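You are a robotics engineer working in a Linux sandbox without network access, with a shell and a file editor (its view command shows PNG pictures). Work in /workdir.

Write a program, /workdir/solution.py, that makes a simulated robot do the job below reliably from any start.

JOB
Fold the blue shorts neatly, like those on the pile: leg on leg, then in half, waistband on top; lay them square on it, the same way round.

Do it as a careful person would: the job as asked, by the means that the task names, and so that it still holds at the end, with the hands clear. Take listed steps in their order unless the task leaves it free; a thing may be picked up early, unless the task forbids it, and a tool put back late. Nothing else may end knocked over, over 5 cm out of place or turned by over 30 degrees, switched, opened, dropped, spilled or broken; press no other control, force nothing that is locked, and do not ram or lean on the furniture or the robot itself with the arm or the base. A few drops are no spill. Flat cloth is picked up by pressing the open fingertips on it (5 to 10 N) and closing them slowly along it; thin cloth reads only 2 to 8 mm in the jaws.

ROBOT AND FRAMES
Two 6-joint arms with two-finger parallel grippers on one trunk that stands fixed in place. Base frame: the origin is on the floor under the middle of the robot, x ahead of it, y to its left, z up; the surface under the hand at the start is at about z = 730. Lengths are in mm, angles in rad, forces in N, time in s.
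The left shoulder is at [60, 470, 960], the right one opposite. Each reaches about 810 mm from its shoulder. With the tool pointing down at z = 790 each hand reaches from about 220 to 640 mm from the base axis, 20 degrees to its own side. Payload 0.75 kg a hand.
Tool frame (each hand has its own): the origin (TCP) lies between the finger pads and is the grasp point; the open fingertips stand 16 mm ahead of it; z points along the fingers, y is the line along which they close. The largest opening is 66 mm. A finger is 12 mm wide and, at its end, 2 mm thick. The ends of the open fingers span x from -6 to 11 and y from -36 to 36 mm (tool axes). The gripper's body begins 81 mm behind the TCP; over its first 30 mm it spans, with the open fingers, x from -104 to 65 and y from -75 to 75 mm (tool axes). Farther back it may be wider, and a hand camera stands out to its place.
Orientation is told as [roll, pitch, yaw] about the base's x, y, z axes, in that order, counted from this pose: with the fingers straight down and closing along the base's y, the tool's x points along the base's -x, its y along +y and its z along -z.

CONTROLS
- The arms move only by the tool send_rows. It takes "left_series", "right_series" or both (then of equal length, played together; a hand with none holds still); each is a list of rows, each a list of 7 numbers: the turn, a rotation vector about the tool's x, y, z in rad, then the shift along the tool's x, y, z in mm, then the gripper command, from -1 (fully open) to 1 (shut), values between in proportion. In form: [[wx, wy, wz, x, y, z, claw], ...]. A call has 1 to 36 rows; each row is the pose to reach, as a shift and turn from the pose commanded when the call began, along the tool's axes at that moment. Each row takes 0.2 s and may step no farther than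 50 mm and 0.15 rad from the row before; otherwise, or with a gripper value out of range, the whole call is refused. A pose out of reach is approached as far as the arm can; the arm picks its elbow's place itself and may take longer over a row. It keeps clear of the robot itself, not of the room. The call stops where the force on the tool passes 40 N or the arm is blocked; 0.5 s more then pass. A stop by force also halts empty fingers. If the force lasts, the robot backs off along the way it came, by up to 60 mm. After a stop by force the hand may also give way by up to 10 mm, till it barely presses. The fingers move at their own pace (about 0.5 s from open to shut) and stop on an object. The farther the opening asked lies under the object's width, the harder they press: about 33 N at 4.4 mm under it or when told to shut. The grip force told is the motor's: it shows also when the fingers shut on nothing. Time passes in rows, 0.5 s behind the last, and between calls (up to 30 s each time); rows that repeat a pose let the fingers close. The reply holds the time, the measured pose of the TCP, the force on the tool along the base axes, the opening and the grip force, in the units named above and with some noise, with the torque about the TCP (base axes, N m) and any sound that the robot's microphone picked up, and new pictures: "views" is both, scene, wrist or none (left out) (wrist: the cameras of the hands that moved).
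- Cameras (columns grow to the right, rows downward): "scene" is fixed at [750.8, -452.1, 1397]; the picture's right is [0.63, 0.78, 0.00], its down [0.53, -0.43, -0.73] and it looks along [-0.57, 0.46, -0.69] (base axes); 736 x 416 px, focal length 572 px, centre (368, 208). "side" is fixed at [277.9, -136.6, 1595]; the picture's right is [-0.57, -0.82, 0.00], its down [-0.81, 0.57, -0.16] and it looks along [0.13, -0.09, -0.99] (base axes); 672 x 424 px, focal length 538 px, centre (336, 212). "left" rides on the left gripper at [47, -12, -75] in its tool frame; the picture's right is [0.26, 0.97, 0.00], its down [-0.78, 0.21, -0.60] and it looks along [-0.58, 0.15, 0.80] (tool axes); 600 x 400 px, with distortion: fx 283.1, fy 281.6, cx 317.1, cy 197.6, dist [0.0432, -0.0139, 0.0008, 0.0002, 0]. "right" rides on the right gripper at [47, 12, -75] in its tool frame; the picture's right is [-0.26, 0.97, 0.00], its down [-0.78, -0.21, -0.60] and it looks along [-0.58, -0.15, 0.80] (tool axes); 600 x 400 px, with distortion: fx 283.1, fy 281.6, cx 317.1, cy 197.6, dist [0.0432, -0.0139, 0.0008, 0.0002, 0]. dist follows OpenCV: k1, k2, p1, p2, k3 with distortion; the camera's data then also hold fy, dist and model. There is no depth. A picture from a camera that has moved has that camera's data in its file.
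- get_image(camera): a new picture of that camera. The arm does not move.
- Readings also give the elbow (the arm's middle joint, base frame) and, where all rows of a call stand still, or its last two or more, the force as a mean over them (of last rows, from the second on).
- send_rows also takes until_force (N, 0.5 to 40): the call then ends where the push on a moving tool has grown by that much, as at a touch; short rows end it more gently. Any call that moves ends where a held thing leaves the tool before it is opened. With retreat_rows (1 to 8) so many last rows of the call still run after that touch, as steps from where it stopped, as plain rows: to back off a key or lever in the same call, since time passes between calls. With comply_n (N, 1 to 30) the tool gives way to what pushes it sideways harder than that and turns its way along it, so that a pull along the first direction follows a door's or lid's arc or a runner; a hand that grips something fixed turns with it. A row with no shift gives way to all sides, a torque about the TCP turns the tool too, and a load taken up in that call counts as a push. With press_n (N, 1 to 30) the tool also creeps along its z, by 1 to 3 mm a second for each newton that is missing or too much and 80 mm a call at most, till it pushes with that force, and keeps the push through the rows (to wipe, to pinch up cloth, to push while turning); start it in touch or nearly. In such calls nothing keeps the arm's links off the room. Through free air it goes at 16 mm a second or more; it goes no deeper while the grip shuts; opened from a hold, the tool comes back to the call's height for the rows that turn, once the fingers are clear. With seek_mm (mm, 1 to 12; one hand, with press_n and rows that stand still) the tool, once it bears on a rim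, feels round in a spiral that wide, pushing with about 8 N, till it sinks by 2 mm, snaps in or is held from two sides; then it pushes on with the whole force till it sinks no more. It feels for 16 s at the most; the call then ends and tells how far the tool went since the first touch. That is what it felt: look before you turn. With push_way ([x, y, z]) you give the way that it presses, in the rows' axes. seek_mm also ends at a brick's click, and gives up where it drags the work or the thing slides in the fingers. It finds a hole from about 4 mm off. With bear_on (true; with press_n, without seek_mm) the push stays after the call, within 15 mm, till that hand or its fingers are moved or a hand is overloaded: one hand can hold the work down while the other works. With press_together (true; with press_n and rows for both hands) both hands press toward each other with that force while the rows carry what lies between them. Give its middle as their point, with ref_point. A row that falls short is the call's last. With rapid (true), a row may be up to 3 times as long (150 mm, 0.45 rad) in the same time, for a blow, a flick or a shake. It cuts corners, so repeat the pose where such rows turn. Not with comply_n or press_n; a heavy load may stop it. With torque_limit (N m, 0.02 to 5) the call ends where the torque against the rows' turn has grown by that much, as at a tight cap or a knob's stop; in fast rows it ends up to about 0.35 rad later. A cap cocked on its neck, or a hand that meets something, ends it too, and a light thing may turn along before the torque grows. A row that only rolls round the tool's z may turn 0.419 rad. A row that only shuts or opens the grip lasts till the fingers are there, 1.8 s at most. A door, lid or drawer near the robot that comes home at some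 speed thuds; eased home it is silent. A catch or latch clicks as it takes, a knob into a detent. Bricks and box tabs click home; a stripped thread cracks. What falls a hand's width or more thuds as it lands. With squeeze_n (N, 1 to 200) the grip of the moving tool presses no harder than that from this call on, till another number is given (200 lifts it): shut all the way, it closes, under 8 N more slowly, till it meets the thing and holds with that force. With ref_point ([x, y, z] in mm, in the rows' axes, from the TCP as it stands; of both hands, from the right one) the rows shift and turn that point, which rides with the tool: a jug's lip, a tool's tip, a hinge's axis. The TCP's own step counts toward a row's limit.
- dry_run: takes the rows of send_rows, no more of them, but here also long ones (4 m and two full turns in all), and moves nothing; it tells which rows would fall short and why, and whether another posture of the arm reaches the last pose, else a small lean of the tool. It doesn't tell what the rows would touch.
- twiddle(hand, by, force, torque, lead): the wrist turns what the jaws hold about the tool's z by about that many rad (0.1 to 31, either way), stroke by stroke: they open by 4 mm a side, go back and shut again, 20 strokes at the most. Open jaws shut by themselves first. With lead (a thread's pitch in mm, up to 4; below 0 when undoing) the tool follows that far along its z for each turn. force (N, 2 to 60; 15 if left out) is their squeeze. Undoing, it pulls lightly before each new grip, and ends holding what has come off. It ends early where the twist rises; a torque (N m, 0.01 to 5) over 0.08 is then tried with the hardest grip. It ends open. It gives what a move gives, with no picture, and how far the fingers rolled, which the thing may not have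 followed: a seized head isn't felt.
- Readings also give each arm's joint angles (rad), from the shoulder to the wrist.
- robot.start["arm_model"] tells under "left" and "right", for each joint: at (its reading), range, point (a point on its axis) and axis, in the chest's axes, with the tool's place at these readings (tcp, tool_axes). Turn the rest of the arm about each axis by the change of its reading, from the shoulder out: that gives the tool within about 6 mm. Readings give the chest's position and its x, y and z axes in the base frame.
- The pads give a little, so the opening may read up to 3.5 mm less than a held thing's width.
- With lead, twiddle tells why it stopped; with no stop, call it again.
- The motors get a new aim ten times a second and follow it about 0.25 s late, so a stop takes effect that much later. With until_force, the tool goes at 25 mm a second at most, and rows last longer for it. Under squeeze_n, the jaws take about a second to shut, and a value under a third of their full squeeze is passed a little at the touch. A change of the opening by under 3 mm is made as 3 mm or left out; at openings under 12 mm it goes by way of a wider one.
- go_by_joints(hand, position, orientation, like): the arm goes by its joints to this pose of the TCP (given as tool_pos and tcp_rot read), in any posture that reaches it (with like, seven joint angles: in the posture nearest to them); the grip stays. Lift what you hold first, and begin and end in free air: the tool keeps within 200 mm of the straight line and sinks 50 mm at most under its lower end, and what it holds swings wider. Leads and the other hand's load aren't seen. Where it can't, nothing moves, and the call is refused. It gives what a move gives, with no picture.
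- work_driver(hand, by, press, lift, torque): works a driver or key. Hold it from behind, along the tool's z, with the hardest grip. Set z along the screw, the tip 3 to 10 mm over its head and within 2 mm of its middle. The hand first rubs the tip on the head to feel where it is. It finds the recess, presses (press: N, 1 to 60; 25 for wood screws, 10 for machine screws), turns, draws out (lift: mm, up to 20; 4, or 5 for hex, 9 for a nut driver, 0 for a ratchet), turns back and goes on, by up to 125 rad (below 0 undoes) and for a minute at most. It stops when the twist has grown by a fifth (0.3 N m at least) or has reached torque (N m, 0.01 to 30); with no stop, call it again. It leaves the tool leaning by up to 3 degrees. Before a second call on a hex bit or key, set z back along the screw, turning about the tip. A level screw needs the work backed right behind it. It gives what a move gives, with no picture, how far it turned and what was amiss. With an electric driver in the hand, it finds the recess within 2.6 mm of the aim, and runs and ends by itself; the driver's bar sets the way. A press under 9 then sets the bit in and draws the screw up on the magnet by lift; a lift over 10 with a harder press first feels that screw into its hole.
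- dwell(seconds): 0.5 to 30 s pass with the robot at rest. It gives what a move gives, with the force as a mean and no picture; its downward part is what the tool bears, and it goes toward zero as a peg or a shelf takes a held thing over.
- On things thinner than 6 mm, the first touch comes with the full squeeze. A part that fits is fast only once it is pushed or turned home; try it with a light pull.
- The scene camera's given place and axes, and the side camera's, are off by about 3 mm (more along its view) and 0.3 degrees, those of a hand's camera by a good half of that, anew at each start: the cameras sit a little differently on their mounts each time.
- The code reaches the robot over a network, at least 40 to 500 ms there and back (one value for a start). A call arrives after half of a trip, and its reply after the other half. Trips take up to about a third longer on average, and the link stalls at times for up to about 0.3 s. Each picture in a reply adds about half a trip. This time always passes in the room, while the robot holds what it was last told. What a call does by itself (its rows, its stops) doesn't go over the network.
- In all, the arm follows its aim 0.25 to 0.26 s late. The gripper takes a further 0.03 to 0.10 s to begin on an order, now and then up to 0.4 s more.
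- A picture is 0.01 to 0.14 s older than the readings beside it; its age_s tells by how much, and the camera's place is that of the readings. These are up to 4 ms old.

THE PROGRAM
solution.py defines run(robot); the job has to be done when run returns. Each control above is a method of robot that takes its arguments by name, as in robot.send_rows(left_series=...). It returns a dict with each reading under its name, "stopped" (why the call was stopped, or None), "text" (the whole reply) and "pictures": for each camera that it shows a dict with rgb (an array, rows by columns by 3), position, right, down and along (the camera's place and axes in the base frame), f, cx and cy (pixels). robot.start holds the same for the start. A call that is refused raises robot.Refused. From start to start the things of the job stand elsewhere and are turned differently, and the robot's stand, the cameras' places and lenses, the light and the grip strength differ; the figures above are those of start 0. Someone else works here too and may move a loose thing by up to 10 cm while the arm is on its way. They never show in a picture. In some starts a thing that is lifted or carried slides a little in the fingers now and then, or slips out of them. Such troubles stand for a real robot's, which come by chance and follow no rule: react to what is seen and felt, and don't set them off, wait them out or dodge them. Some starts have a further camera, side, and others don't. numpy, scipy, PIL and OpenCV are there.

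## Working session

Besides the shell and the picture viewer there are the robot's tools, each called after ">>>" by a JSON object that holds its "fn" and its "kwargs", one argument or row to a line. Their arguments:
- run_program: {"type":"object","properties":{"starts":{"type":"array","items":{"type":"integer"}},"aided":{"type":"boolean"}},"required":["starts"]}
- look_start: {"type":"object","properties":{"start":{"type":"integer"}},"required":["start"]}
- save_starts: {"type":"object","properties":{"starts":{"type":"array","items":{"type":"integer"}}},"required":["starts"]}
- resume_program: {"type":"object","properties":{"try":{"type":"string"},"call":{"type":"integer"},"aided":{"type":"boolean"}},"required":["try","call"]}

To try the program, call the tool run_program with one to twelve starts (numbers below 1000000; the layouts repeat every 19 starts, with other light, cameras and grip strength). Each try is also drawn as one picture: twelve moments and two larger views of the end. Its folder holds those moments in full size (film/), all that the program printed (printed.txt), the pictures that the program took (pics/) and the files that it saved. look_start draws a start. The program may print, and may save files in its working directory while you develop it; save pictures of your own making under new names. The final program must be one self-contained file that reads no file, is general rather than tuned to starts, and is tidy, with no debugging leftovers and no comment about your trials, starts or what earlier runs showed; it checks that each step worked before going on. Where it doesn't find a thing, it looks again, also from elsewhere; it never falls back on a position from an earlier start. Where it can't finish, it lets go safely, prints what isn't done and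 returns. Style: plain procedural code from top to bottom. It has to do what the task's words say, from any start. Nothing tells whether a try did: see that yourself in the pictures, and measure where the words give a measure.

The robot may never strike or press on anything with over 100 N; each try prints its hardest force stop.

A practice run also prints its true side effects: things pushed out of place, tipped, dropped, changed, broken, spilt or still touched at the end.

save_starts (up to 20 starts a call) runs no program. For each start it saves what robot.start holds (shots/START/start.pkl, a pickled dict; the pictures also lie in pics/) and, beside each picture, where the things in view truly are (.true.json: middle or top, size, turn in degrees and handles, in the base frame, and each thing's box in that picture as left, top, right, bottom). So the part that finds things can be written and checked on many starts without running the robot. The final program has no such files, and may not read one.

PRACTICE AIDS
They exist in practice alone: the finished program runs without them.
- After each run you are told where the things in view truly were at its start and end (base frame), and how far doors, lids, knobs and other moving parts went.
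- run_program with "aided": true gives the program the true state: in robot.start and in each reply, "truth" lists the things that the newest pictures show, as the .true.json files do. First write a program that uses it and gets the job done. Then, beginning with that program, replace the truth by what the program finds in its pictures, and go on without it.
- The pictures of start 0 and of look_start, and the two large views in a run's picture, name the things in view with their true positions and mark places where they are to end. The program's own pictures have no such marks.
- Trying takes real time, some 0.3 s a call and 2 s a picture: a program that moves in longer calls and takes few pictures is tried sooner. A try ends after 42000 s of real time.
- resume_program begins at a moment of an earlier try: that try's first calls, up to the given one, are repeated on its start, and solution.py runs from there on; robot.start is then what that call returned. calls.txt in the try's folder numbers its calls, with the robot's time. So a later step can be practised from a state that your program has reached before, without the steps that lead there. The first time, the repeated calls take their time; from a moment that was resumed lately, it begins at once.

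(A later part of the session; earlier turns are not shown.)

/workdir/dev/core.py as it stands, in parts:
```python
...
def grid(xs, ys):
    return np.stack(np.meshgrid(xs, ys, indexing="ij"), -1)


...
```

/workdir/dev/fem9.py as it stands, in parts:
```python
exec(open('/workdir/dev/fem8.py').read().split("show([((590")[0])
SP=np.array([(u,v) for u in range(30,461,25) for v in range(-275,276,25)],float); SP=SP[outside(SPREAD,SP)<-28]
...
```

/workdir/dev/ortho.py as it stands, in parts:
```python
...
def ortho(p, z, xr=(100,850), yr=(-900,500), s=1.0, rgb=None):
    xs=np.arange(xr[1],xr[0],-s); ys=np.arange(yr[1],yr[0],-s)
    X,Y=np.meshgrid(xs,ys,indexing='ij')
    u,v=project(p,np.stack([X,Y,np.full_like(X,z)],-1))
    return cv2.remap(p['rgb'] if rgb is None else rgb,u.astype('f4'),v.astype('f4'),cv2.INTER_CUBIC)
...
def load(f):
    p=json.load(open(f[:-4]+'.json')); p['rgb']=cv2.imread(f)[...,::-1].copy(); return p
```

View /workdir/start0/pics/000_scene.png

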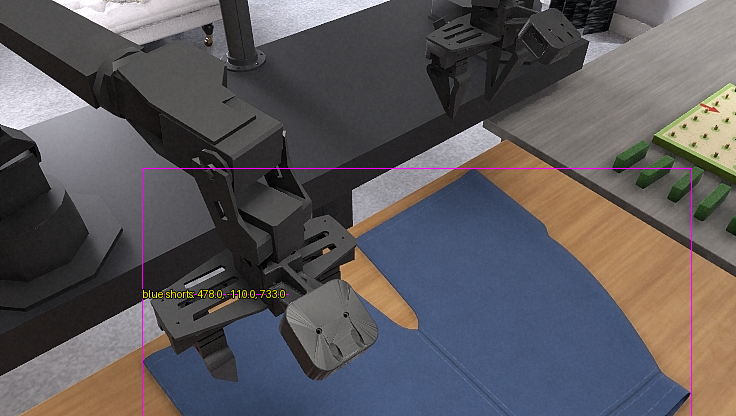

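View /workdir/start0/pics/000_side.png

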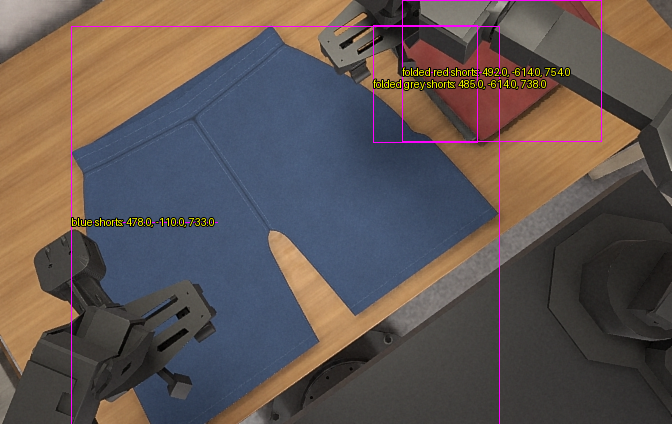

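```bash
cd /workdir; ls runs | tail -40; ls runs/016_start0 runs/016_start0/pics; cat runs/016_start0/log.txt | cut -c1-260; cat dev/sheet.py dev/mock.py; nproc; free -g
```

```text
012_start0
012_start1
012_start15
012_start3
012_start4
012_start8
013_start0
013_start1
013_start12
013_start15
013_start2
013_start3
013_start4
013_start5
013_start6
013_start7
013_start8
013_start9
014_start0
014_start14
014_start15
014_start3
014_start4
014_start8
015_start0
015_start14
015_start15
015_start3
015_start4
015_start8
016_start0
016_start14
016_start15
016_start3
016_start4
016_start8
017_start0
017_start15
017_start16
017_start2
runs/016_start0:
back.pkl
calls.txt
film
film.png
halved.pkl
log.txt
pics
printed.txt
solution.py
turned.pkl

runs/016_start0/pics:
000_left.json
000_left.png
000_right.json
000_right.png
000_scene.json
000_scene.png
000_side.json
000_side.png
001_left.json
001_left.png
001_right.json
001_right.png
002_left.json
002_left.png
002_right.json
002_right.png
004_left.json
004_left.png
004_right.json
004_right.png
005_left.json
005_left.png
005_right.json
005_right.png
007_scene.json
007_scene.png
008_side.json
008_side.png
019_left.json
019_left.png
019_right.json
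019_right.png
020_scene.json
020_scene.png
021_side.json
021_side.png
031_left.json
031_left.png
031_right.json
031_right.png
033_scene.json
033_scene.png
034_side.json
034_side.png
039_left.json
039_left.png
039_right.json
039_right.png
040_left.json
040_left.png
040_right.json
040_right.png
041_left.json
041_left.png
041_right.json
041_right.png
041_scene.json
041_scene.png
042_side.json
042_side.png
043_left.json
043_left.png
043_right.json
043_right.png
043_scene.json
043_scene.png
044_side.json
044_side.png
050_left.json
050_left.png
050_right.json
050_right.png
052_scene.json
052_scene.png
053_side.json
053_side.png
063_left.json
063_left.png
063_right.json
063_right.png
065_scene.json
065_scene.png
066_side.json
066_side.png
072_left.json
072_left.png
072_right.json
072_right.png
073_left.json
073_left.png
073_right.json
073_right.png
075_left.json
075_left.png
075_right.json
075_right.png
075_scene.json
075_scene.png
{'along': (1, 1)}
[1] play t=2.1 real=5 | l [340 191 972] d=[ 0  1 -8] tilt=1 roll=0.1 Fz=0.4 w=65.9/0 | r [ 341 -188  972] d=[ 1  2 -8] tilt=1 roll=-0.9 Fz=-2.4 w=65.9/0
      T [[240, 207, 736], [240, -427, 736], [720, -308, 737], [719, 85, 740]] neck [ 720 -110  732] top 748.0
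[2] play t=6.2 real=13 | l [556 229 982] d=[-4 -1  2] tilt=17 roll=17.0 Fz=-2.0 w=65.9/0 | r [ 558 -229  982] d=[-2  1  2] tilt=17 roll=-16.9 Fz=-4.0 w=65.9/0
[3] play t=9.2 real=19 | l [ 435  249 1086] d=[  5  -1 -14] tilt=2 roll=-1.2 Fz=-1.6 w=65.9/0 | r [ 431 -252 1091] d=[ 1 -2 -9] tilt=2 roll=0.5 Fz=-4.4 w=65.9/0
[4] play t=11.9 real=25 | l [ 294  430 1096] d=[ 4  0 -4] tilt=12 roll=-5.9 Fz=2.4 w=65.9/0 | r [ 294 -430 1099] d=[ 4  0 -1] tilt=11 roll=4.9 Fz=2.6 w=65.9/0
survey [ 243.9 -112.8    0.1] 0.5869105138131316 pile [ 495.1 -615.1] 4.524236035907389
[7] play t=20.0 real=44 | l [606  35 766] d=[-4  6 16] tilt=41 roll=-0.5 Fz=2.0 w=51.1/0 | r [ 379 -295  752] d=[-5  3  2] tilt=1 roll=1.5 Fz=3.2 w=51.1/0
[8] play t=21.2 real=48 | l [610  27 754] d=[ 1 -2  4] tilt=40 roll=-0.0 Fz=2.5 w=51.1/0 | r [ 381 -298  748] d=[-3  0 -2] tilt=0 roll=0.1 Fz=2.5 w=51.1/0
[9] play t=22.4 real=50 | l [610  26 754] d=[ 1 -2  4] tilt=40 roll=-0.0 Fz=2.8 w=51.1/0 | r [ 383 -297  749] d=[-1  0 -1] tilt=0 roll=-0.1 Fz=1.6 w=51.1/0
[10] play t=23.6 real=61 | l [610  27 742] d=[ 0 -1  6] tilt=40 roll=0.0 Fz=5.0 w=50.0/0 | r [ 383 -297  736] d=[-1  0  0] tilt=0 roll=0.0 Fz=2.9 w=51.1/0
      T [[240, 207, 736], [240, -427, 736], [720, -309, 736], [719, 85, 740]] neck [ 720 -110  732] top 748.0
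[11] play t=25.5 real=104 | l [614  22 742] d=[ 5 -6  6] tilt=41 roll=-0.0 Fz=6.2 w=47.5/1 | r [ 384 -297  730] d=[ 0  0 -6] tilt=0 roll=0.2 Fz=5.1 w=50.8/0
      T [[245, 208, 734], [241, -427, 734], [720, -309, 735], [719, 81, 740]] neck [ 721 -112  732] top 748.0
[12] play t=30.3 real=224 | l [618 227 736] d=[ 11 -17   0] tilt=4 roll=-0.4 Fz=8.7 w=50.4/0 | r [ 668 -152  733] d=[-4  2 -3] tilt=32 roll=0.1 Fz=5.2 w=49.3/0
      T [[218, 129, 734], [644, -346, 734], [912, 43, 735], [659, 345, 739]] neck [784 196 732] top 747.0
[13] play t=32.9 real=263 | l [606 237 792] d=[ -1  -7 -25] tilt=2 roll=1.3 Fz=-2.8 w=50.8/0 | r [ 659 -155  782] d=[-13  -2 -31] tilt=29 roll=-0.0 Fz=-2.9 w=49.7/0
      T [[217, 127, 733], [645, -348, 733], [912, 51, 735], [654, 348, 740]] neck [782 202 732] top 747.0
[14] play t=35.7 real=270 | l [ 447  273 1002] d=[  7  -7 -18] tilt=5 roll=2.8 Fz=1.0 w=63.7/0 | r [ 445 -278 1014] d=[ 5  2 -6] tilt=5 roll=-3.1 Fz=1.5 w=63.7/0
goal [ 442.4 -114.6   44. ]
SEEN turned [ 429.1 -118.3   41.6] corners [[4.0, 324.0], [9.0, -315.0], [474.0, -194.0], [478.0, 200.0]]
[17] play t=41.2 real=285 | l [373 158 748] d=[ 8 -7 -2] tilt=0 roll=0.3 Fz=2.3 w=51.5/0 | r [ 579 -127  754] d=[-6  3  4] tilt=34 roll=0.7 Fz=2.3 w=49.7/0
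[18] play t=42.5 real=293 | l [363 166 739] d=[ -2   1 -11] tilt=1 roll=-0.9 Fz=-1.6 w=51.5/0 | r [ 587 -128  752] d=[2 2 2] tilt=34 roll=0.0 Fz=2.0 w=49.7/0
[19] play t=43.8 real=300 | l [362 167 739] d=[ -2   1 -11] tilt=1 roll=-0.8 Fz=-4.3 w=51.5/0 | r [ 586 -129  749] d=[ 1  1 -1] tilt=34 roll=0.0 Fz=0.4 w=49.7/0
[20] play t=44.8 real=307 | l [367 163 740] d=[ 2 -3  4] tilt=1 roll=0.6 Fz=2.4 w=51.5/0 | r [ 586 -129  742] d=[1 1 6] tilt=34 roll=0.4 Fz=1.9 w=49.7/0
[21] play t=46.2 real=324 | l [368 161 735] d=[ 4 -4 -1] tilt=1 roll=1.5 Fz=3.6 w=51.5/0 | r [ 586 -129  734] d=[ 1  1 -2] tilt=34 roll=0.1 Fz=5.7 w=49.7/1
[22] play t=50.8 real=427 | l [ 327 -155  739] d=[ 2 -2  3] tilt=28 roll=-0.2 Fz=4.4 w=48.6/0 | r [ 703 -162  734] d=[ 4  3 -2] tilt=40 roll=0.2 Fz=6.9 w=49.7/0
      T [[252, -275, 734], [867, -293, 732], [779, 190, 735], [385, 197, 740]] neck [580 194 732] top 751.0
[23] play t=52.8 real=461 | l [ 317 -147  787] d=[ -7   6 -32] tilt=26 roll=-0.3 Fz=-4.3 w=48.6/0 | r [ 694 -169  782] d=[ -5  -3 -32] tilt=38 roll=0.1 Fz=-3.8 w=49.7/0
      T [[251, -276, 733], [874, -293, 732], [780, 189, 735], [385, 198, 739]] neck [581 194 732] top 747.0
[24] play t=56.2 real=469 | l [ 434  279 1006] d=[ -6  -1 -14] tilt=5 roll=2.4 Fz=-4.8 w=64.4/0 | r [ 452 -289 1006] d=[ 12  -9 -14] tilt=4 roll=-2.9 Fz=1.2 w=64.4/0
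goal [ 589.6 -279.7   93. ]
SEEN turned [ 572.9 -287.4   88.6] corners [[3.0, 322.0], [2.0, -301.0], [481.0, -195.0], [481.0, 200.0]]
KEEP turned after call 26
[27] play t=60.6 real=482 | r [ 282 -255  748] d=[10 -3 -2] tilt=3 roll=-2.4 Fz=3.7 w=43.6/0 | l [400 173 755] d=[ 0 -2  5] tilt=3 roll=3.4 Fz=1.6 w=43.6/0
[28] play t=61.9 real=487 | r [ 272 -253  747] d=[ 0 -1 -3] tilt=2 roll=-2.4 Fz=-0.8 w=43.6/0 | l [397 175 749] d=[-2  0 -1] tilt=3 roll=2.7 Fz=1.6 w=43.6/0
[29] play t=63.0 real=497 | l [397 176 735] d=[-3  1 -1] tilt=2 roll=2.2 Fz=2.8 w=43.6/0 | r [ 272 -252  737] d=[1 0 1] tilt=2 roll=-2.4 Fz=3.3 w=43.6/0
      T [[251, -276, 733], [874, -293, 732], [780, 189, 735], [387, 198, 739]] neck [581 194 732] top 744.0
[30] play t=64.4 real=526 | l [399 173 733] d=[ 0 -2 -3] tilt=3 roll=2.9 Fz=12.1 w=43.6/0 | r [ 272 -252  730] d=[ 0  0 -6] tilt=2 roll=-2.5 Fz=6.1 w=43.6/0
      T [[251, -276, 734], [874, -293, 732], [780, 190, 735], [390, 196, 739]] neck [581 194 732] top 744.0
[31] play t=66.1 real=560 | l [404 172 735] d=[ 5 -3 -1] tilt=4 roll=3.5 Fz=9.4 w=4.0/33 | r [ 273 -251  730] d=[ 2  1 -6] tilt=3 roll=-2.8 Fz=13.4 w=2.5/33
      T [[266, -268, 739], [879, -286, 734], [763, 190, 735], [396, 191, 743]] neck [566 192 732] top 751.0
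[32] play t=69.2 real=660 | r [ 251 -261  977] d=[ 1 -3 -8] tilt=2 roll=0.1 Fz=-5.7 w=2.5/33 | l [339 176 859] d=[ -5   0 -21] tilt=1 roll=-1.2 Fz=-3.6 w=4.0/33
      T [[243, -279, 984], [762, -274, 735], [632, 187, 735], [332, 195, 869]] neck [433 187 732] top 996.0
POSE bottom [440.1 -51.2] 91.7 rest [[18.0, -113.0], [8.0, 2.0], [-8.0, -2.0], [9.0, -96.0]]
[34] play t=74.2 real=833 | r [ 659 -260  887] d=[-8 -1 -3] tilt=16 roll=-15.5 Fz=-2.3 w=2.5/33 | l [561 169 830] d=[-2 -4  0] tilt=0 roll=0.1 Fz=-1.1 w=4.0/33
      T [[652, -279, 896], [762, -274, 734], [630, 187, 735], [553, 190, 837]] neck [437 187 742] top 910.0
POSE bottom [439.1 -52.2] 91.9 rest [[6.0, -522.0], [7.0, 2.0], [-7.0, -2.0], [-2.0, -319.0]]
[36] play t=77.2 real=924 | r [ 732 -251  752] d=[-8  6  4] tilt=39 roll=-35.2 Fz=1.6 w=2.5/33 | l [606 170 754] d=[ 0 -4  6] tilt=10 roll=8.7 Fz=3.1 w=4.0/32
      T [[726, -270, 757], [763, -275, 732], [630, 187, 735], [595, 192, 759]] neck [442 187 746] top 774.0
[37] play t=78.4 real=964 | l [606 174 750] d=[ 1 -1  2] tilt=10 roll=8.6 Fz=1.3 w=4.0/33 | r [ 735 -254  746] d=[-5  3 -2] tilt=40 roll=-35.5 Fz=2.9 w=2.5/33
      T [[729, -274, 751], [763, -275, 732], [630, 187, 734], [596, 195, 755]] neck [442 187 746] top 768.0
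[38] play t=79.7 real=1008 | l [606 174 749] d=[ 1 -1  1] tilt=10 roll=8.5 Fz=2.1 w=4.0/34 | r [ 740 -255  746] d=[-1  2 -2] tilt=41 roll=-35.8 Fz=3.2 w=2.5/33
      T [[734, -275, 751], [763, -275, 732], [630, 187, 734], [596, 195, 754]] neck [442 187 747] top 769.0
[39] play t=81.7 real=1087 | l [598 181 799] d=[ -8   6 -34] tilt=7 roll=5.9 Fz=-4.0 w=29.9/0 | r [ 739 -266  802] d=[ -1  -8 -31] tilt=39 roll=-34.5 Fz=-2.3 w=30.2/0
      T [[719, -277, 748], [763, -274, 732], [630, 187, 734], [618, 199, 761]] neck [442 187 746] top 764.0
[40] play t=84.8 real=1145 | l [ 418  280 1002] d=[ -2   0 -18] tilt=4 roll=2.5 Fz=0.9 w=65.9/0 | r [ 435 -290 1014] d=[ 15 -10  -6] tilt=6 roll=-4.0 Fz=1.1 w=65.5/0
      T [[719, -277, 748], [763, -274, 732], [630, 187, 734], [620, 200, 758]] neck [442 187 746] top 764.0
SEEN halved [ 446.2 -283.7   90.1] corners [[6.0, -273.0], [9.0, -317.0], [470.0, -184.0], [483.0, -174.0]]
KEEP halved after call 42
[43] play t=90.2 real=1202 | l [547  80 750] d=[-4  3 -3] tilt=25 roll=-3.9 Fz=2.6 w=50.0/0 | r [ 623 -201  750] d=[  2 -13  -3] tilt=13 roll=-1.1 Fz=1.9 w=51.5/0
[44] play t=91.4 real=1258 | l [553  78 751] d=[ 2  2 -2] tilt=27 roll=-4.3 Fz=2.5 w=50.0/0 | r [ 625 -193  752] d=[ 4 -4 -1] tilt=13 roll=0.1 Fz=0.6 w=51.5/0
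[45] play t=92.7 real=1298 | l [550  76 752] d=[ 0 -1 -1] tilt=27 roll=-4.3 Fz=2.3 w=50.0/0 | r [ 622 -188  752] d=[ 1  0 -1] tilt=13 roll=0.1 Fz=0.7 w=51.5/0
[46] play t=93.7 real=1344 | l [550  76 743] d=[-1  0  4] tilt=26 roll=-3.8 Fz=6.0 w=50.0/0 | r [ 621 -189  740] d=[0 0 1] tilt=12 roll=0.1 Fz=3.2 w=51.5/0
      T [[719, -277, 748], [763, -274, 732], [630, 187, 734], [620, 199, 758]] neck [442 187 747] top 764.0
[47] play t=95.7 real=1520 | l [551  75 743] d=[ 1 -1  4] tilt=26 roll=-3.9 Fz=6.6 w=50.0/1 | r [ 623 -187  733] d=[ 2  2 -6] tilt=13 roll=-0.1 Fz=3.6 w=48.6/0
      T [[719, -276, 748], [763, -274, 732], [630, 187, 734], [622, 200, 757]] neck [443 185 748] top 763.0
[48] play t=99.0 real=1846 | l [586  92 740] d=[ 2 -3  1] tilt=18 roll=0.4 Fz=8.9 w=50.0/0 | r [ 402 -100  732] d=[16  2 -7] tilt=2 roll=2.2 Fz=10.3 w=48.6/0
      T [[380, -234, 747], [407, -271, 732], [717, 99, 734], [723, 111, 754]] neck [596 242 747] top 763.0
[49] play t=101.0 real=2032 | l [580 100 794] d=[ -4   4 -26] tilt=15 roll=0.5 Fz=-4.3 w=50.0/0 | r [ 389 -103  794] d=[  3  -1 -18] tilt=1 roll=-0.7 Fz=-3.9 w=48.6/0
      T [[376, -235, 748], [401, -271, 732], [716, 96, 734], [722, 109, 755]] neck [602 246 745] top 763.0
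[50] play t=104.2 real=2060 | l [ 400  258 1009] d=[  0  -2 -11] tilt=5 roll=1.8 Fz=0.4 w=65.9/0 | r [ 407 -256 1011] d=[ 7  4 -9] tilt=5 roll=-1.5 Fz=-3.3 w=64.4/0
      T [[376, -235, 748], [401, -271, 732], [716, 96, 734], [722, 109, 755]] neck [602 246 745] top 762.0
SEEN turned back [221.6 -13.6  35.3] corners [[-2.0, -270.0], [-2.0, -314.0], [467.0, -196.0], [479.0, -189.0]]
KEEP back after call 52
[53] play t=109.2 real=2090 | l [404  87 766] d=[2 0 6] tilt=1 roll=0.6 Fz=2.7 w=56.2/0 | r [ 545 -110  759] d=[ 3  2 -1] tilt=11 roll=-5.4 Fz=1.5 w=57.6/0
[54] play t=110.5 real=2097 | l [401  88 758] d=[-1  2 -2] tilt=0 roll=0.1 Fz=0.9 w=56.2/0 | r [ 543 -109  759] d=[ 1  3 -1] tilt=11 roll=-5.1 Fz=1.8 w=57.6/0
[55] play t=111.7 real=2134 | l [401  88 758] d=[-1  2 -2] tilt=0 roll=0.1 Fz=1.2 w=56.2/0 | r [ 539 -112  752] d=[-3  0 -8] tilt=11 roll=-4.4 Fz=-0.4 w=57.6/0
[56] play t=112.7 real=2192 | l [400  89 738] d=[-1  2 -1] tilt=1 roll=-0.0 Fz=2.4 w=56.2/0 | r [ 544 -112  744] d=[ 2 -1  5] tilt=12 roll=-5.6 Fz=2.9 w=57.6/0
      T [[376, -234, 749], [401, -272, 732], [716, 96, 734], [722, 108, 754]] neck [602 246 745] top 764.0
[57] play t=114.1 real=2293 | l [401  89 732] d=[-1  2 -7] tilt=1 roll=0.1 Fz=9.5 w=55.8/0 | r [ 543 -113  734] d=[ 1 -1 -5] tilt=12 roll=-5.3 Fz=4.5 w=57.6/0
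      T [[377, -230, 747], [402, -271, 733], [716, 96, 734], [721, 108, 756]] neck [602 246 745] top 764.0
[58] play t=116.5 real=2475 | l [406  90 732] d=[ 4  3 -7] tilt=0 roll=0.1 Fz=10.6 w=0.0/26 | r [ 544 -111  730] d=[ 2  1 -9] tilt=12 roll=-5.6 Fz=10.3 w=1.4/32
      T [[388, -230, 750], [404, -272, 733], [716, 96, 734], [724, 106, 751]] neck [603 246 745] top 764.0
span 249.70934532293188
[59] play t=118.6 real=2633 STOP=stopped in row 4 (left hand): the held thing left the tool; the commanded pose is now the measured one | l [400  94 797] d=[-199   -2 -253] tilt=2 roll=-0.1 Fz=2.5 w=0.0/26 | r [ 544 -111  793] d=[ -74   41 -257] tilt=5 roll=-4
      T [[407, -230, 747], [404, -272, 733], [716, 95, 734], [723, 95, 752]] neck [608 240 751] top 806.0
      TEXT stopped in row 4 (left hand): the held thing left the tool; the commanded pose is now the measured one
FAILED a move ended early: stopped in row 4 (left hand): the held thing left the tool; the commanded pose is now the measured one
import sys, cv2, numpy as np, os
out=sys.argv[1]; cols=int(sys.argv[2]); W=int(sys.argv[3]); ims=[]
for f in sys.argv[4:]:
    im=cv2.imread(f)
    H=int(W*0.64); s=min(W/im.shape[1],H/im.shape[0])
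    im=cv2.resize(im,None,fx=s,fy=s,interpolation=cv2.INTER_AREA if s<1 else cv2.INTER_CUBIC)
    c=np.zeros((H,W,3),'u1'); c[:im.shape[0],:im.shape[1]]=im[:H,:W]
    cv2.putText(c,os.path.basename(f)[:-4],(5,18),0,0.6,(0,255,255),2); ims.append(c)
while len(ims)%cols: ims.append(np.zeros_like(ims[0]))
cv2.imwrite(out,np.vstack([np.hstack(ims[k:k+cols]) for k in range(0,len(ims),cols)]))
# kinematic stand-in: checks row limits, reach and exceptions only
import sys, pickle, numpy as np, importlib.util, os
os.chdir('/tmp'); open('log.txt','w')
sp=importlib.util.spec_from_file_location('s','/workdir/solution.py'); S=importlib.util.module_from_spec(sp); sp.loader.exec_module(S)
from scipy.spatial.transform import Rotation as R
SEEN=set(); np.seterr(all='ignore')
class Bot:
    class Refused(Exception): pass
    def __init__(s,k):
        s.start=pickle.load(open(f'/workdir/shots/{k}/start.pkl','rb')); s.r=dict(s.start); s.t=0
        s.p={h:(np.array(s.start[h+'_tool_pos']),R.from_euler('xyz',s.start[h+'_tcp_rot']).as_matrix()@S.FINGERS_DOWN) for h in S.HANDS}
    def get_image(s,camera): return {'pictures':s.start['pictures']}
    def send_rows(s,views=None,**k):
        r=dict(s.r)
        for h in S.HANDS:
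            rows=k.get(h+'_series')
            if not rows: continue
            assert len(rows)<=36; p,Q=s.p[h]; prev=np.zeros(7)
            for w in np.array(rows):
                assert np.linalg.norm(w[3:6]-prev[3:6])<=50,(h,w,prev); assert (R.from_rotvec(w[:3])*R.from_rotvec(prev[:3]).inv()).magnitude()<=.15,(h,w,prev); prev=w
                p2,Q2=p+Q@w[3:6],Q@R.from_rotvec(w[:3]).as_matrix(); tip=p2+16*Q2[:,2]; m=S.spare_reach(h,tip,Q2)
                yaw=(np.arctan2(-Q2[1,0],-Q2[0,0])-S.bearing(h,tip)+np.pi)%(2*np.pi)-np.pi
                if m<3 or abs(yaw)>2.85: (S.DBG['n'],h) in SEEN or SEEN.add((S.DBG['n'],h)) or print('  reach',h,tip.round(),round(m),round(yaw,2),'call',S.DBG['n']+1)
            s.p[h]=(p2,Q2); r[h+'_tool_pos']=p2.tolist(); r[h+'_tcp_rot']=R.from_matrix(Q2@S.FINGERS_DOWN).as_euler('xyz').tolist(); r[h+'_grip_width']=max(3,33*(1-w[6])); n=len(rows)
        tips=[s.p[h][0] for h in S.HANDS]
        if np.linalg.norm(tips[0]-tips[1])<235: print('  close',tips[0].round(),tips[1].round(),'call',S.DBG['n']+1)
        s.t+=0.2*n+0.9; r['t']=s.t; s.r=r; return r
PILES={0:(492,-614,4),1:(361,-463,-3),2:(383,-641,0),3:(404,-567,-1),4:(373,-480,2),5:(383,-555,-1),6:(362,-573,0),7:(412,-569,-10),8:(382,-509,4),9:(406,-462,3),12:(453,-583,-1),13:(397,-630,-9),14:(451,-621,-8),15:(398,-656,-1),16:(431,-660,3),18:(396,-591,-10)}
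def fake(S,k):
    import json
    T=[t for t in json.load(open(f'/workdir/shots/{k}/pics/000_side.true.json'))['things'] if t['name']=='blue shorts'][0]; c=np.array(T['own_corners'])[:,:2]
    cur={'p':np.r_[(c[0]+c[1])/2,0]}; x,y,a=PILES[k]; pile=S.placed((139,-158.5),(x,y),np.radians(a))
    def survey(robot): S.state['cast']={c:(0,0) for c in S.state['cameras']}; return cur['p'],pile
    S.survey=survey; S.look=lambda robot,*p:[S.hand_shots(robot,q) for q in p]
    def find(v,o,z,g):
        cur['p']=S.placed((8,-145),g[:2],g[2]) if o is S.FOLDED and z<750 else g
        return cur['p']
    S.find=find; t0=S.true_pose
    def true_pose(use=(0,2,3),tag=''):
        if tag=='bottom': cur['p']=cur['p']+[425-S.world(cur['p'],(20,0))[0],0,0]
        return t0(use,tag)
    S.true_pose=true_pose
    S.truth=lambda:S.world(cur['p'],[(0,317),(0,-317),(480,-197),(480,197)])
k=int(sys.argv[1]); fake(S,k); b=Bot(k); S.run(b); print(k,'ok',round(b.t),S.DBG['n'],[l for l in open('log.txt') if 'FAILED' in l])
2
               total        used        free      shared  buff/cache   available
Mem:               3           0           3           0           0           3
Swap:              0           0           0
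```

View /workdir/runs/016_start4/film.png

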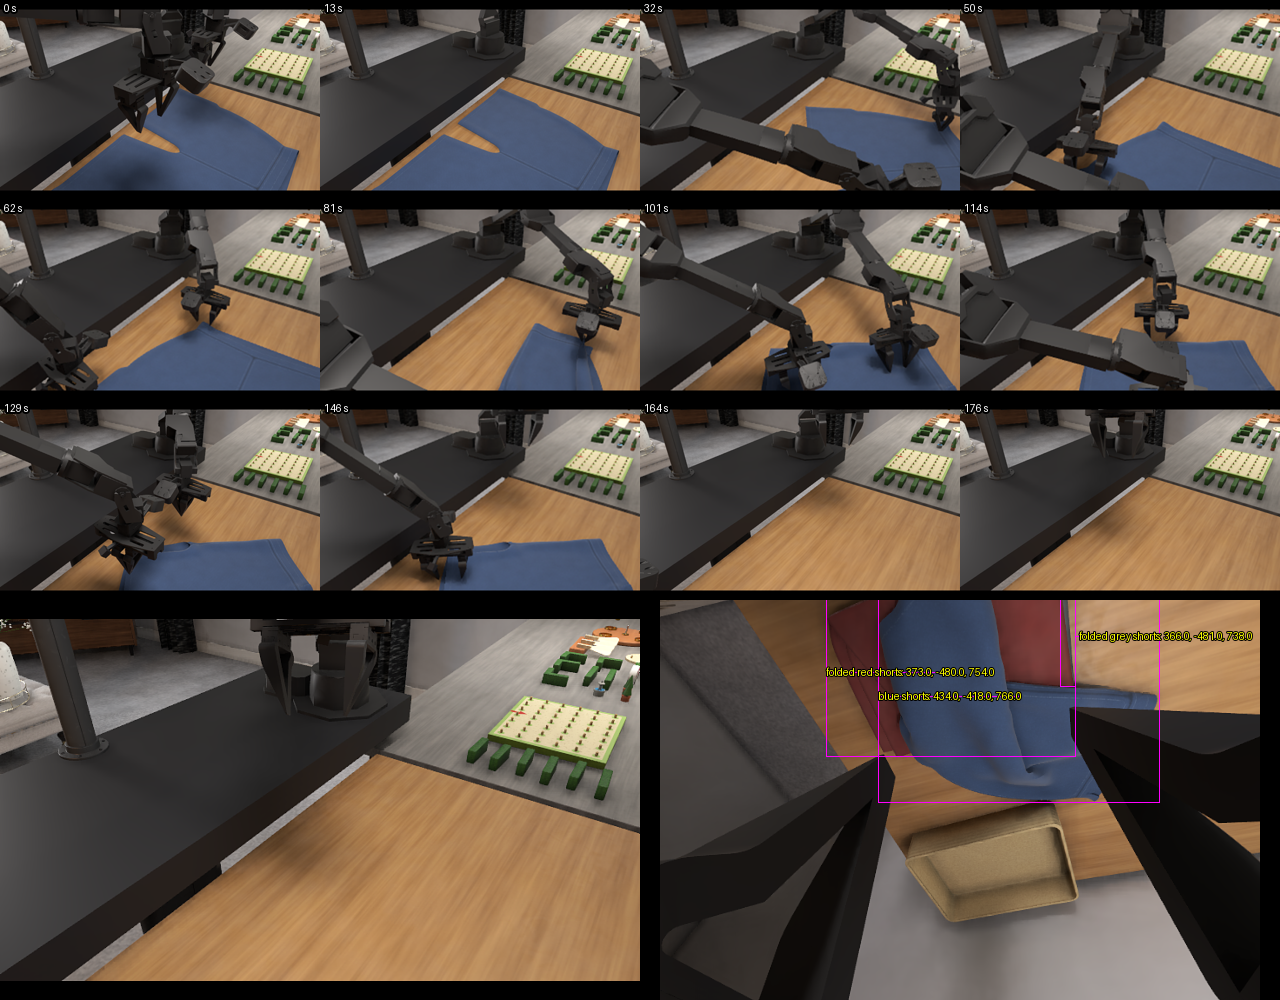

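```bash
cd /workdir; ls runs/016_start4/film runs/016_start4/pics | grep -v json | tr '\n' ' '; cat runs/016_start4/printed.txt | head -40; cat shots/4/pics/000_side.true.json | head -150 | tr -d ' \n' | cut -c1-3000
```

```text
runs/016_start4/film: 00_0s.png 01_13s.png 02_32s.png 03_50s.png 04_62s.png 05_81s.png 06_101s.png 07_114s.png 08_129s.png 09_146s.png 10_164s.png 11_176s.png  runs/016_start4/pics: 000_left.png 000_right.png 000_scene.png 000_side.png 001_left.png 001_right.png 002_left.png 002_right.png 004_left.png 004_right.png 005_left.png 005_right.png 007_scene.png 008_side.png 019_left.png 019_right.png 020_scene.png 021_side.png 030_left.png 030_right.png 032_scene.png 033_side.png 038_left.png 038_right.png 039_left.png 039_right.png 040_left.png 040_right.png 040_scene.png 041_side.png 042_left.png 042_right.png 042_scene.png 043_side.png 049_left.png 049_right.png 051_scene.png 052_side.png 062_left.png 062_right.png 064_scene.png 065_side.png 071_left.png 071_right.png 072_left.png 072_right.png 074_left.png 074_right.png 074_scene.png 075_side.png 076_left.png 076_right.png 076_scene.png 077_side.png 078_left.png 078_right.png 078_scene.png 079_side.png 081_left.png 081_right.png 082_scene.png 083_side.png 087_right.png 089_right.png 090_right.png 090_scene.png 091_side.png 092_right.png 092_scene.png 093_side.png 094_right.png 094_scene.png 095_side.png 096_right.png 096_scene.png 097_side.png 100_left.png 100_right.png 101_scene.png 102_side.png {"time_s":0.0,"things":[{"name":"blueshorts","centre":[428.0,40.0,733.0],"corners":[[190.0,357.0,736.0],[190.0,-277.0,736.0],[670.0,-158.0,737.0],[669.0,235.0,740.0]],"top_z":748.0,"own_corners":[[190.0,357.0,736.0],[190.0,-277.0,736.0],[670.0,-158.0,737.0],[669.0,235.0,740.0]],"lies_open":1.0,"neck":[670.0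,40.0,732.0],"box":[95,32,553,346]},{"name":"foldedredshorts","centre":[373.0,-480.0,754.0],"size":[317.0,278.0,16.0],"yaw":-88.0,"tilt":0,"foot_top_z":[746.0,762.0],"box":[572,159,672,314]},{"name":"foldedgreyshorts","centre":[366.0,-481.0,738.0],"size":[317.0,278.0,16.0],"yaw":-90.0,"tilt":0,"foot_top_z":[727.0,748.0],"box":[564,168,594,306]}]}
```

```bash
cd /workdir; for k in 0 3 4 8 14 15; do echo == $k; grep -E "KEEP|FAILED|SEEN (halved|turned back)" runs/016_start$k/log.txt | cut -c1-200; ls runs/016_start$k/pics | grep side.png | tr '\n' ' '; echo; done; cat dev/ortho.py; tail -30 runs/016_start0/calls.txt | cut -c1-200
```

```text
== 0
KEEP turned after call 26
SEEN halved [ 446.2 -283.7   90.1] corners [[6.0, -273.0], [9.0, -317.0], [470.0, -184.0], [483.0, -174.0]]
KEEP halved after call 42
SEEN turned back [221.6 -13.6  35.3] corners [[-2.0, -270.0], [-2.0, -314.0], [467.0, -196.0], [479.0, -189.0]]
KEEP back after call 52
FAILED a move ended early: stopped in row 4 (left hand): the held thing left the tool; the commanded pose is now the measured one
000_side.png 008_side.png 021_side.png 034_side.png 042_side.png 044_side.png 053_side.png 066_side.png 
== 3
KEEP turned after call 25
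SEEN halved [ 442.5 -270.9   91.4] corners [[5.0, -281.0], [11.0, -319.0], [472.0, -183.0], [478.0, -180.0]]
KEEP halved after call 41
SEEN turned back [238.7  64.3  16.5] corners [[14.0, -335.0], [9.0, -318.0], [470.0, -181.0], [475.0, -185.0]]
KEEP back after call 50
KEEP packet after call 64
000_side.png 007_side.png 019_side.png 030_side.png 039_side.png 041_side.png 048_side.png 060_side.png 068_side.png 070_side.png 072_side.png 076_side.png 085_side.png 087_side.png 089_side.png 094_side.png 
== 4
KEEP turned after call 25
SEEN halved [ 447.8 -266.4   93.6] corners [[7.0, -265.0], [4.0, -307.0], [469.0, -184.0], [481.0, -177.0]]
KEEP halved after call 41
SEEN turned back [224.6   8.9  30.9] corners [[3.0, -271.0], [4.0, -316.0], [470.0, -181.0], [477.0, -177.0]]
KEEP back after call 51
KEEP packet after call 67
000_side.png 008_side.png 021_side.png 033_side.png 041_side.png 043_side.png 052_side.png 065_side.png 075_side.png 077_side.png 079_side.png 083_side.png 091_side.png 093_side.png 095_side.png 097_side.png 102_side.png 
== 8
KEEP turned after call 26
SEEN halved [ 447.2 -264.    94.9] corners [[10.0, -317.0], [2.0, -304.0], [467.0, -185.0], [475.0, -185.0]]
KEEP halved after call 43
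SEEN turned back [231.6 -72.2  47.7] corners [[11.0, -322.0], [3.0, -310.0], [469.0, -183.0], [475.0, -184.0]]
KEEP back after call 52
KEEP packet after call 68
000_side.png 008_side.png 020_side.png 033_side.png 042_side.png 044_side.png 052_side.png 063_side.png 073_side.png 075_side.png 077_side.png 081_side.png 090_side.png 092_side.png 094_side.png 096_side.png 101_side.png 
== 14
KEEP turned after call 25
FAILED missed
000_side.png 008_side.png 020_side.png 033_side.png 043_side.png 
== 15
KEEP turned after call 26
SEEN halved [ 463.1 -281.    89.9] corners [[6.0, -317.0], [2.0, -311.0], [465.0, -190.0], [476.0, -185.0]]
KEEP halved after call 42
SEEN turned back [228.6 -16.4  34.8] corners [[5.0, -311.0], [0.0, -309.0], [470.0, -186.0], [478.0, -182.0]]
KEEP back after call 51
KEEP packet after call 67
000_side.png 008_side.png 021_side.png 034_side.png 043_side.png 045_side.png 052_side.png 064_side.png 074_side.png 076_side.png 078_side.png 082_side.png 091_side.png 093_side.png 095_side.png 100_side.png 
import numpy as np, cv2
def project(p, P):
    d = P - np.asarray(p['position'])
    z = d@np.asarray(p['along']); x = d@np.asarray(p['right'])/z; y = d@np.asarray(p['down'])/z
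    if 'dist' in p:
        k1,k2,p1,p2,k3 = p['dist']; r2=x*x+y*y
        s=1+k1*r2+k2*r2**2+k3*r2**3
        bad = r2>2.5
        x,y = x*s+2*p1*x*y+p2*(r2+2*x*x), y*s+p1*(r2+2*y*y)+2*p2*x*y
        z=np.where(bad,-1,z)
    u=p['cx']+p['f']*x; v=p['cy']+p.get('fy',p['f'])*y
    return np.where(z>0,u,-1e4),np.where(z>0,v,-1e4)
def ortho(p, z, xr=(100,850), yr=(-900,500), s=1.0, rgb=None):
    xs=np.arange(xr[1],xr[0],-s); ys=np.arange(yr[1],yr[0],-s)
    X,Y=np.meshgrid(xs,ys,indexing='ij')
    u,v=project(p,np.stack([X,Y,np.full_like(X,z)],-1))
    return cv2.remap(p['rgb'] if rgb is None else rgb,u.astype('f4'),v.astype('f4'),cv2.INTER_CUBIC)
def grid(im,xr,yr,s,step=50):
    im=im.copy()
    for x in range(int(np.ceil(xr[0]/step)*step),int(xr[1])+1,step):
        r=int(round((xr[1]-x)/s)); im[r:r+1,::4]=(255,255,0); cv2.putText(im,str(x),(2,r-2),0,0.4,(255,255,0),1)
    for y in range(int(np.ceil(yr[0]/step)*step),int(yr[1])+1,step):
        c=int(round((yr[1]-y)/s)); im[::4,c:c+1]=(255,255,0); cv2.putText(im,str(y),(c+2,12),0,0.4,(255,255,0),1)
    return im
import json
def load(f):
    p=json.load(open(f[:-4]+'.json')); p['rgb']=cv2.imread(f)[...,::-1].copy(); return p
30 64.4 s send_rows
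31 66.1 s send_rows
32 69.2 s send_rows
33 70.0 s get_image
34 74.2 s send_rows
35 75.0 s get_image
36 77.2 s send_rows
37 78.4 s send_rows
38 79.7 s send_rows
39 81.7 s send_rows
40 84.8 s send_rows
41 85.4 s get_image
42 85.8 s get_image
43 90.2 s send_rows
44 91.4 s send_rows
45 92.7 s send_rows
46 93.7 s send_rows
47 95.7 s send_rows
48 99.0 s send_rows
49 101.0 s send_rows
50 104.2 s send_rows
51 104.9 s get_image
52 105.3 s get_image
53 109.2 s send_rows
54 110.5 s send_rows
55 111.7 s send_rows
56 112.7 s send_rows
57 114.1 s send_rows
58 116.5 s send_rows
59 118.6 s send_rows
```

```bash
cd /workdir; cat > dev/top.py <<'E'
# top views: python dev/top.py out.png cols x0 x1 y0 y1 scale z files...
import sys, numpy as np, cv2, os
sys.path.insert(0,'/workdir/dev'); import ortho as O
out=sys.argv[1]; cols=int(sys.argv[2]); x0,x1,y0,y1,s,z=map(float,sys.argv[3:9]); ims=[]
for f in sys.argv[9:]:
    im=O.grid(O.ortho(O.load(f),z,(x0,x1),(y0,y1),s),(x0,x1),(y0,y1),s,100)[...,::-1].copy()
    im=np.clip(im*1.35,0,255).astype('u1')
    cv2.putText(im,f.split('/')[1]+' '+os.path.basename(f)[:-4],(30,im.shape[0]-8),0,0.45,(255,255,255),1); ims.append(im)
while len(ims)%cols: ims.append(np.zeros_like(ims[0]))
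cv2.imwrite(out,np.vstack([np.hstack(ims[k:k+cols]) for k in range(0,len(ims),cols)]))
E
R=runs/016_start; python dev/top.py pics/s.png 3 380 820 -350 260 1.15 738 ${R}0/pics/053_side.png ${R}3/pics/048_side.png ${R}4/pics/052_side.png ${R}8/pics/052_side.png ${R}15/pics/052_side.png; python dev/sheet.py pics/s2.png 3 560 ${R}0/pics/042_side.png ${R}0/pics/041_scene.png ${R}0/pics/044_side.png ${R}0/pics/043_scene.png ${R}0/pics/043_right.png ${R}0/pics/043_left.png ${R}0/pics/041_right.png ${R}0/pics/041_left.png ${R}0/pics/052_scene.png
```

```text
(no output)
```

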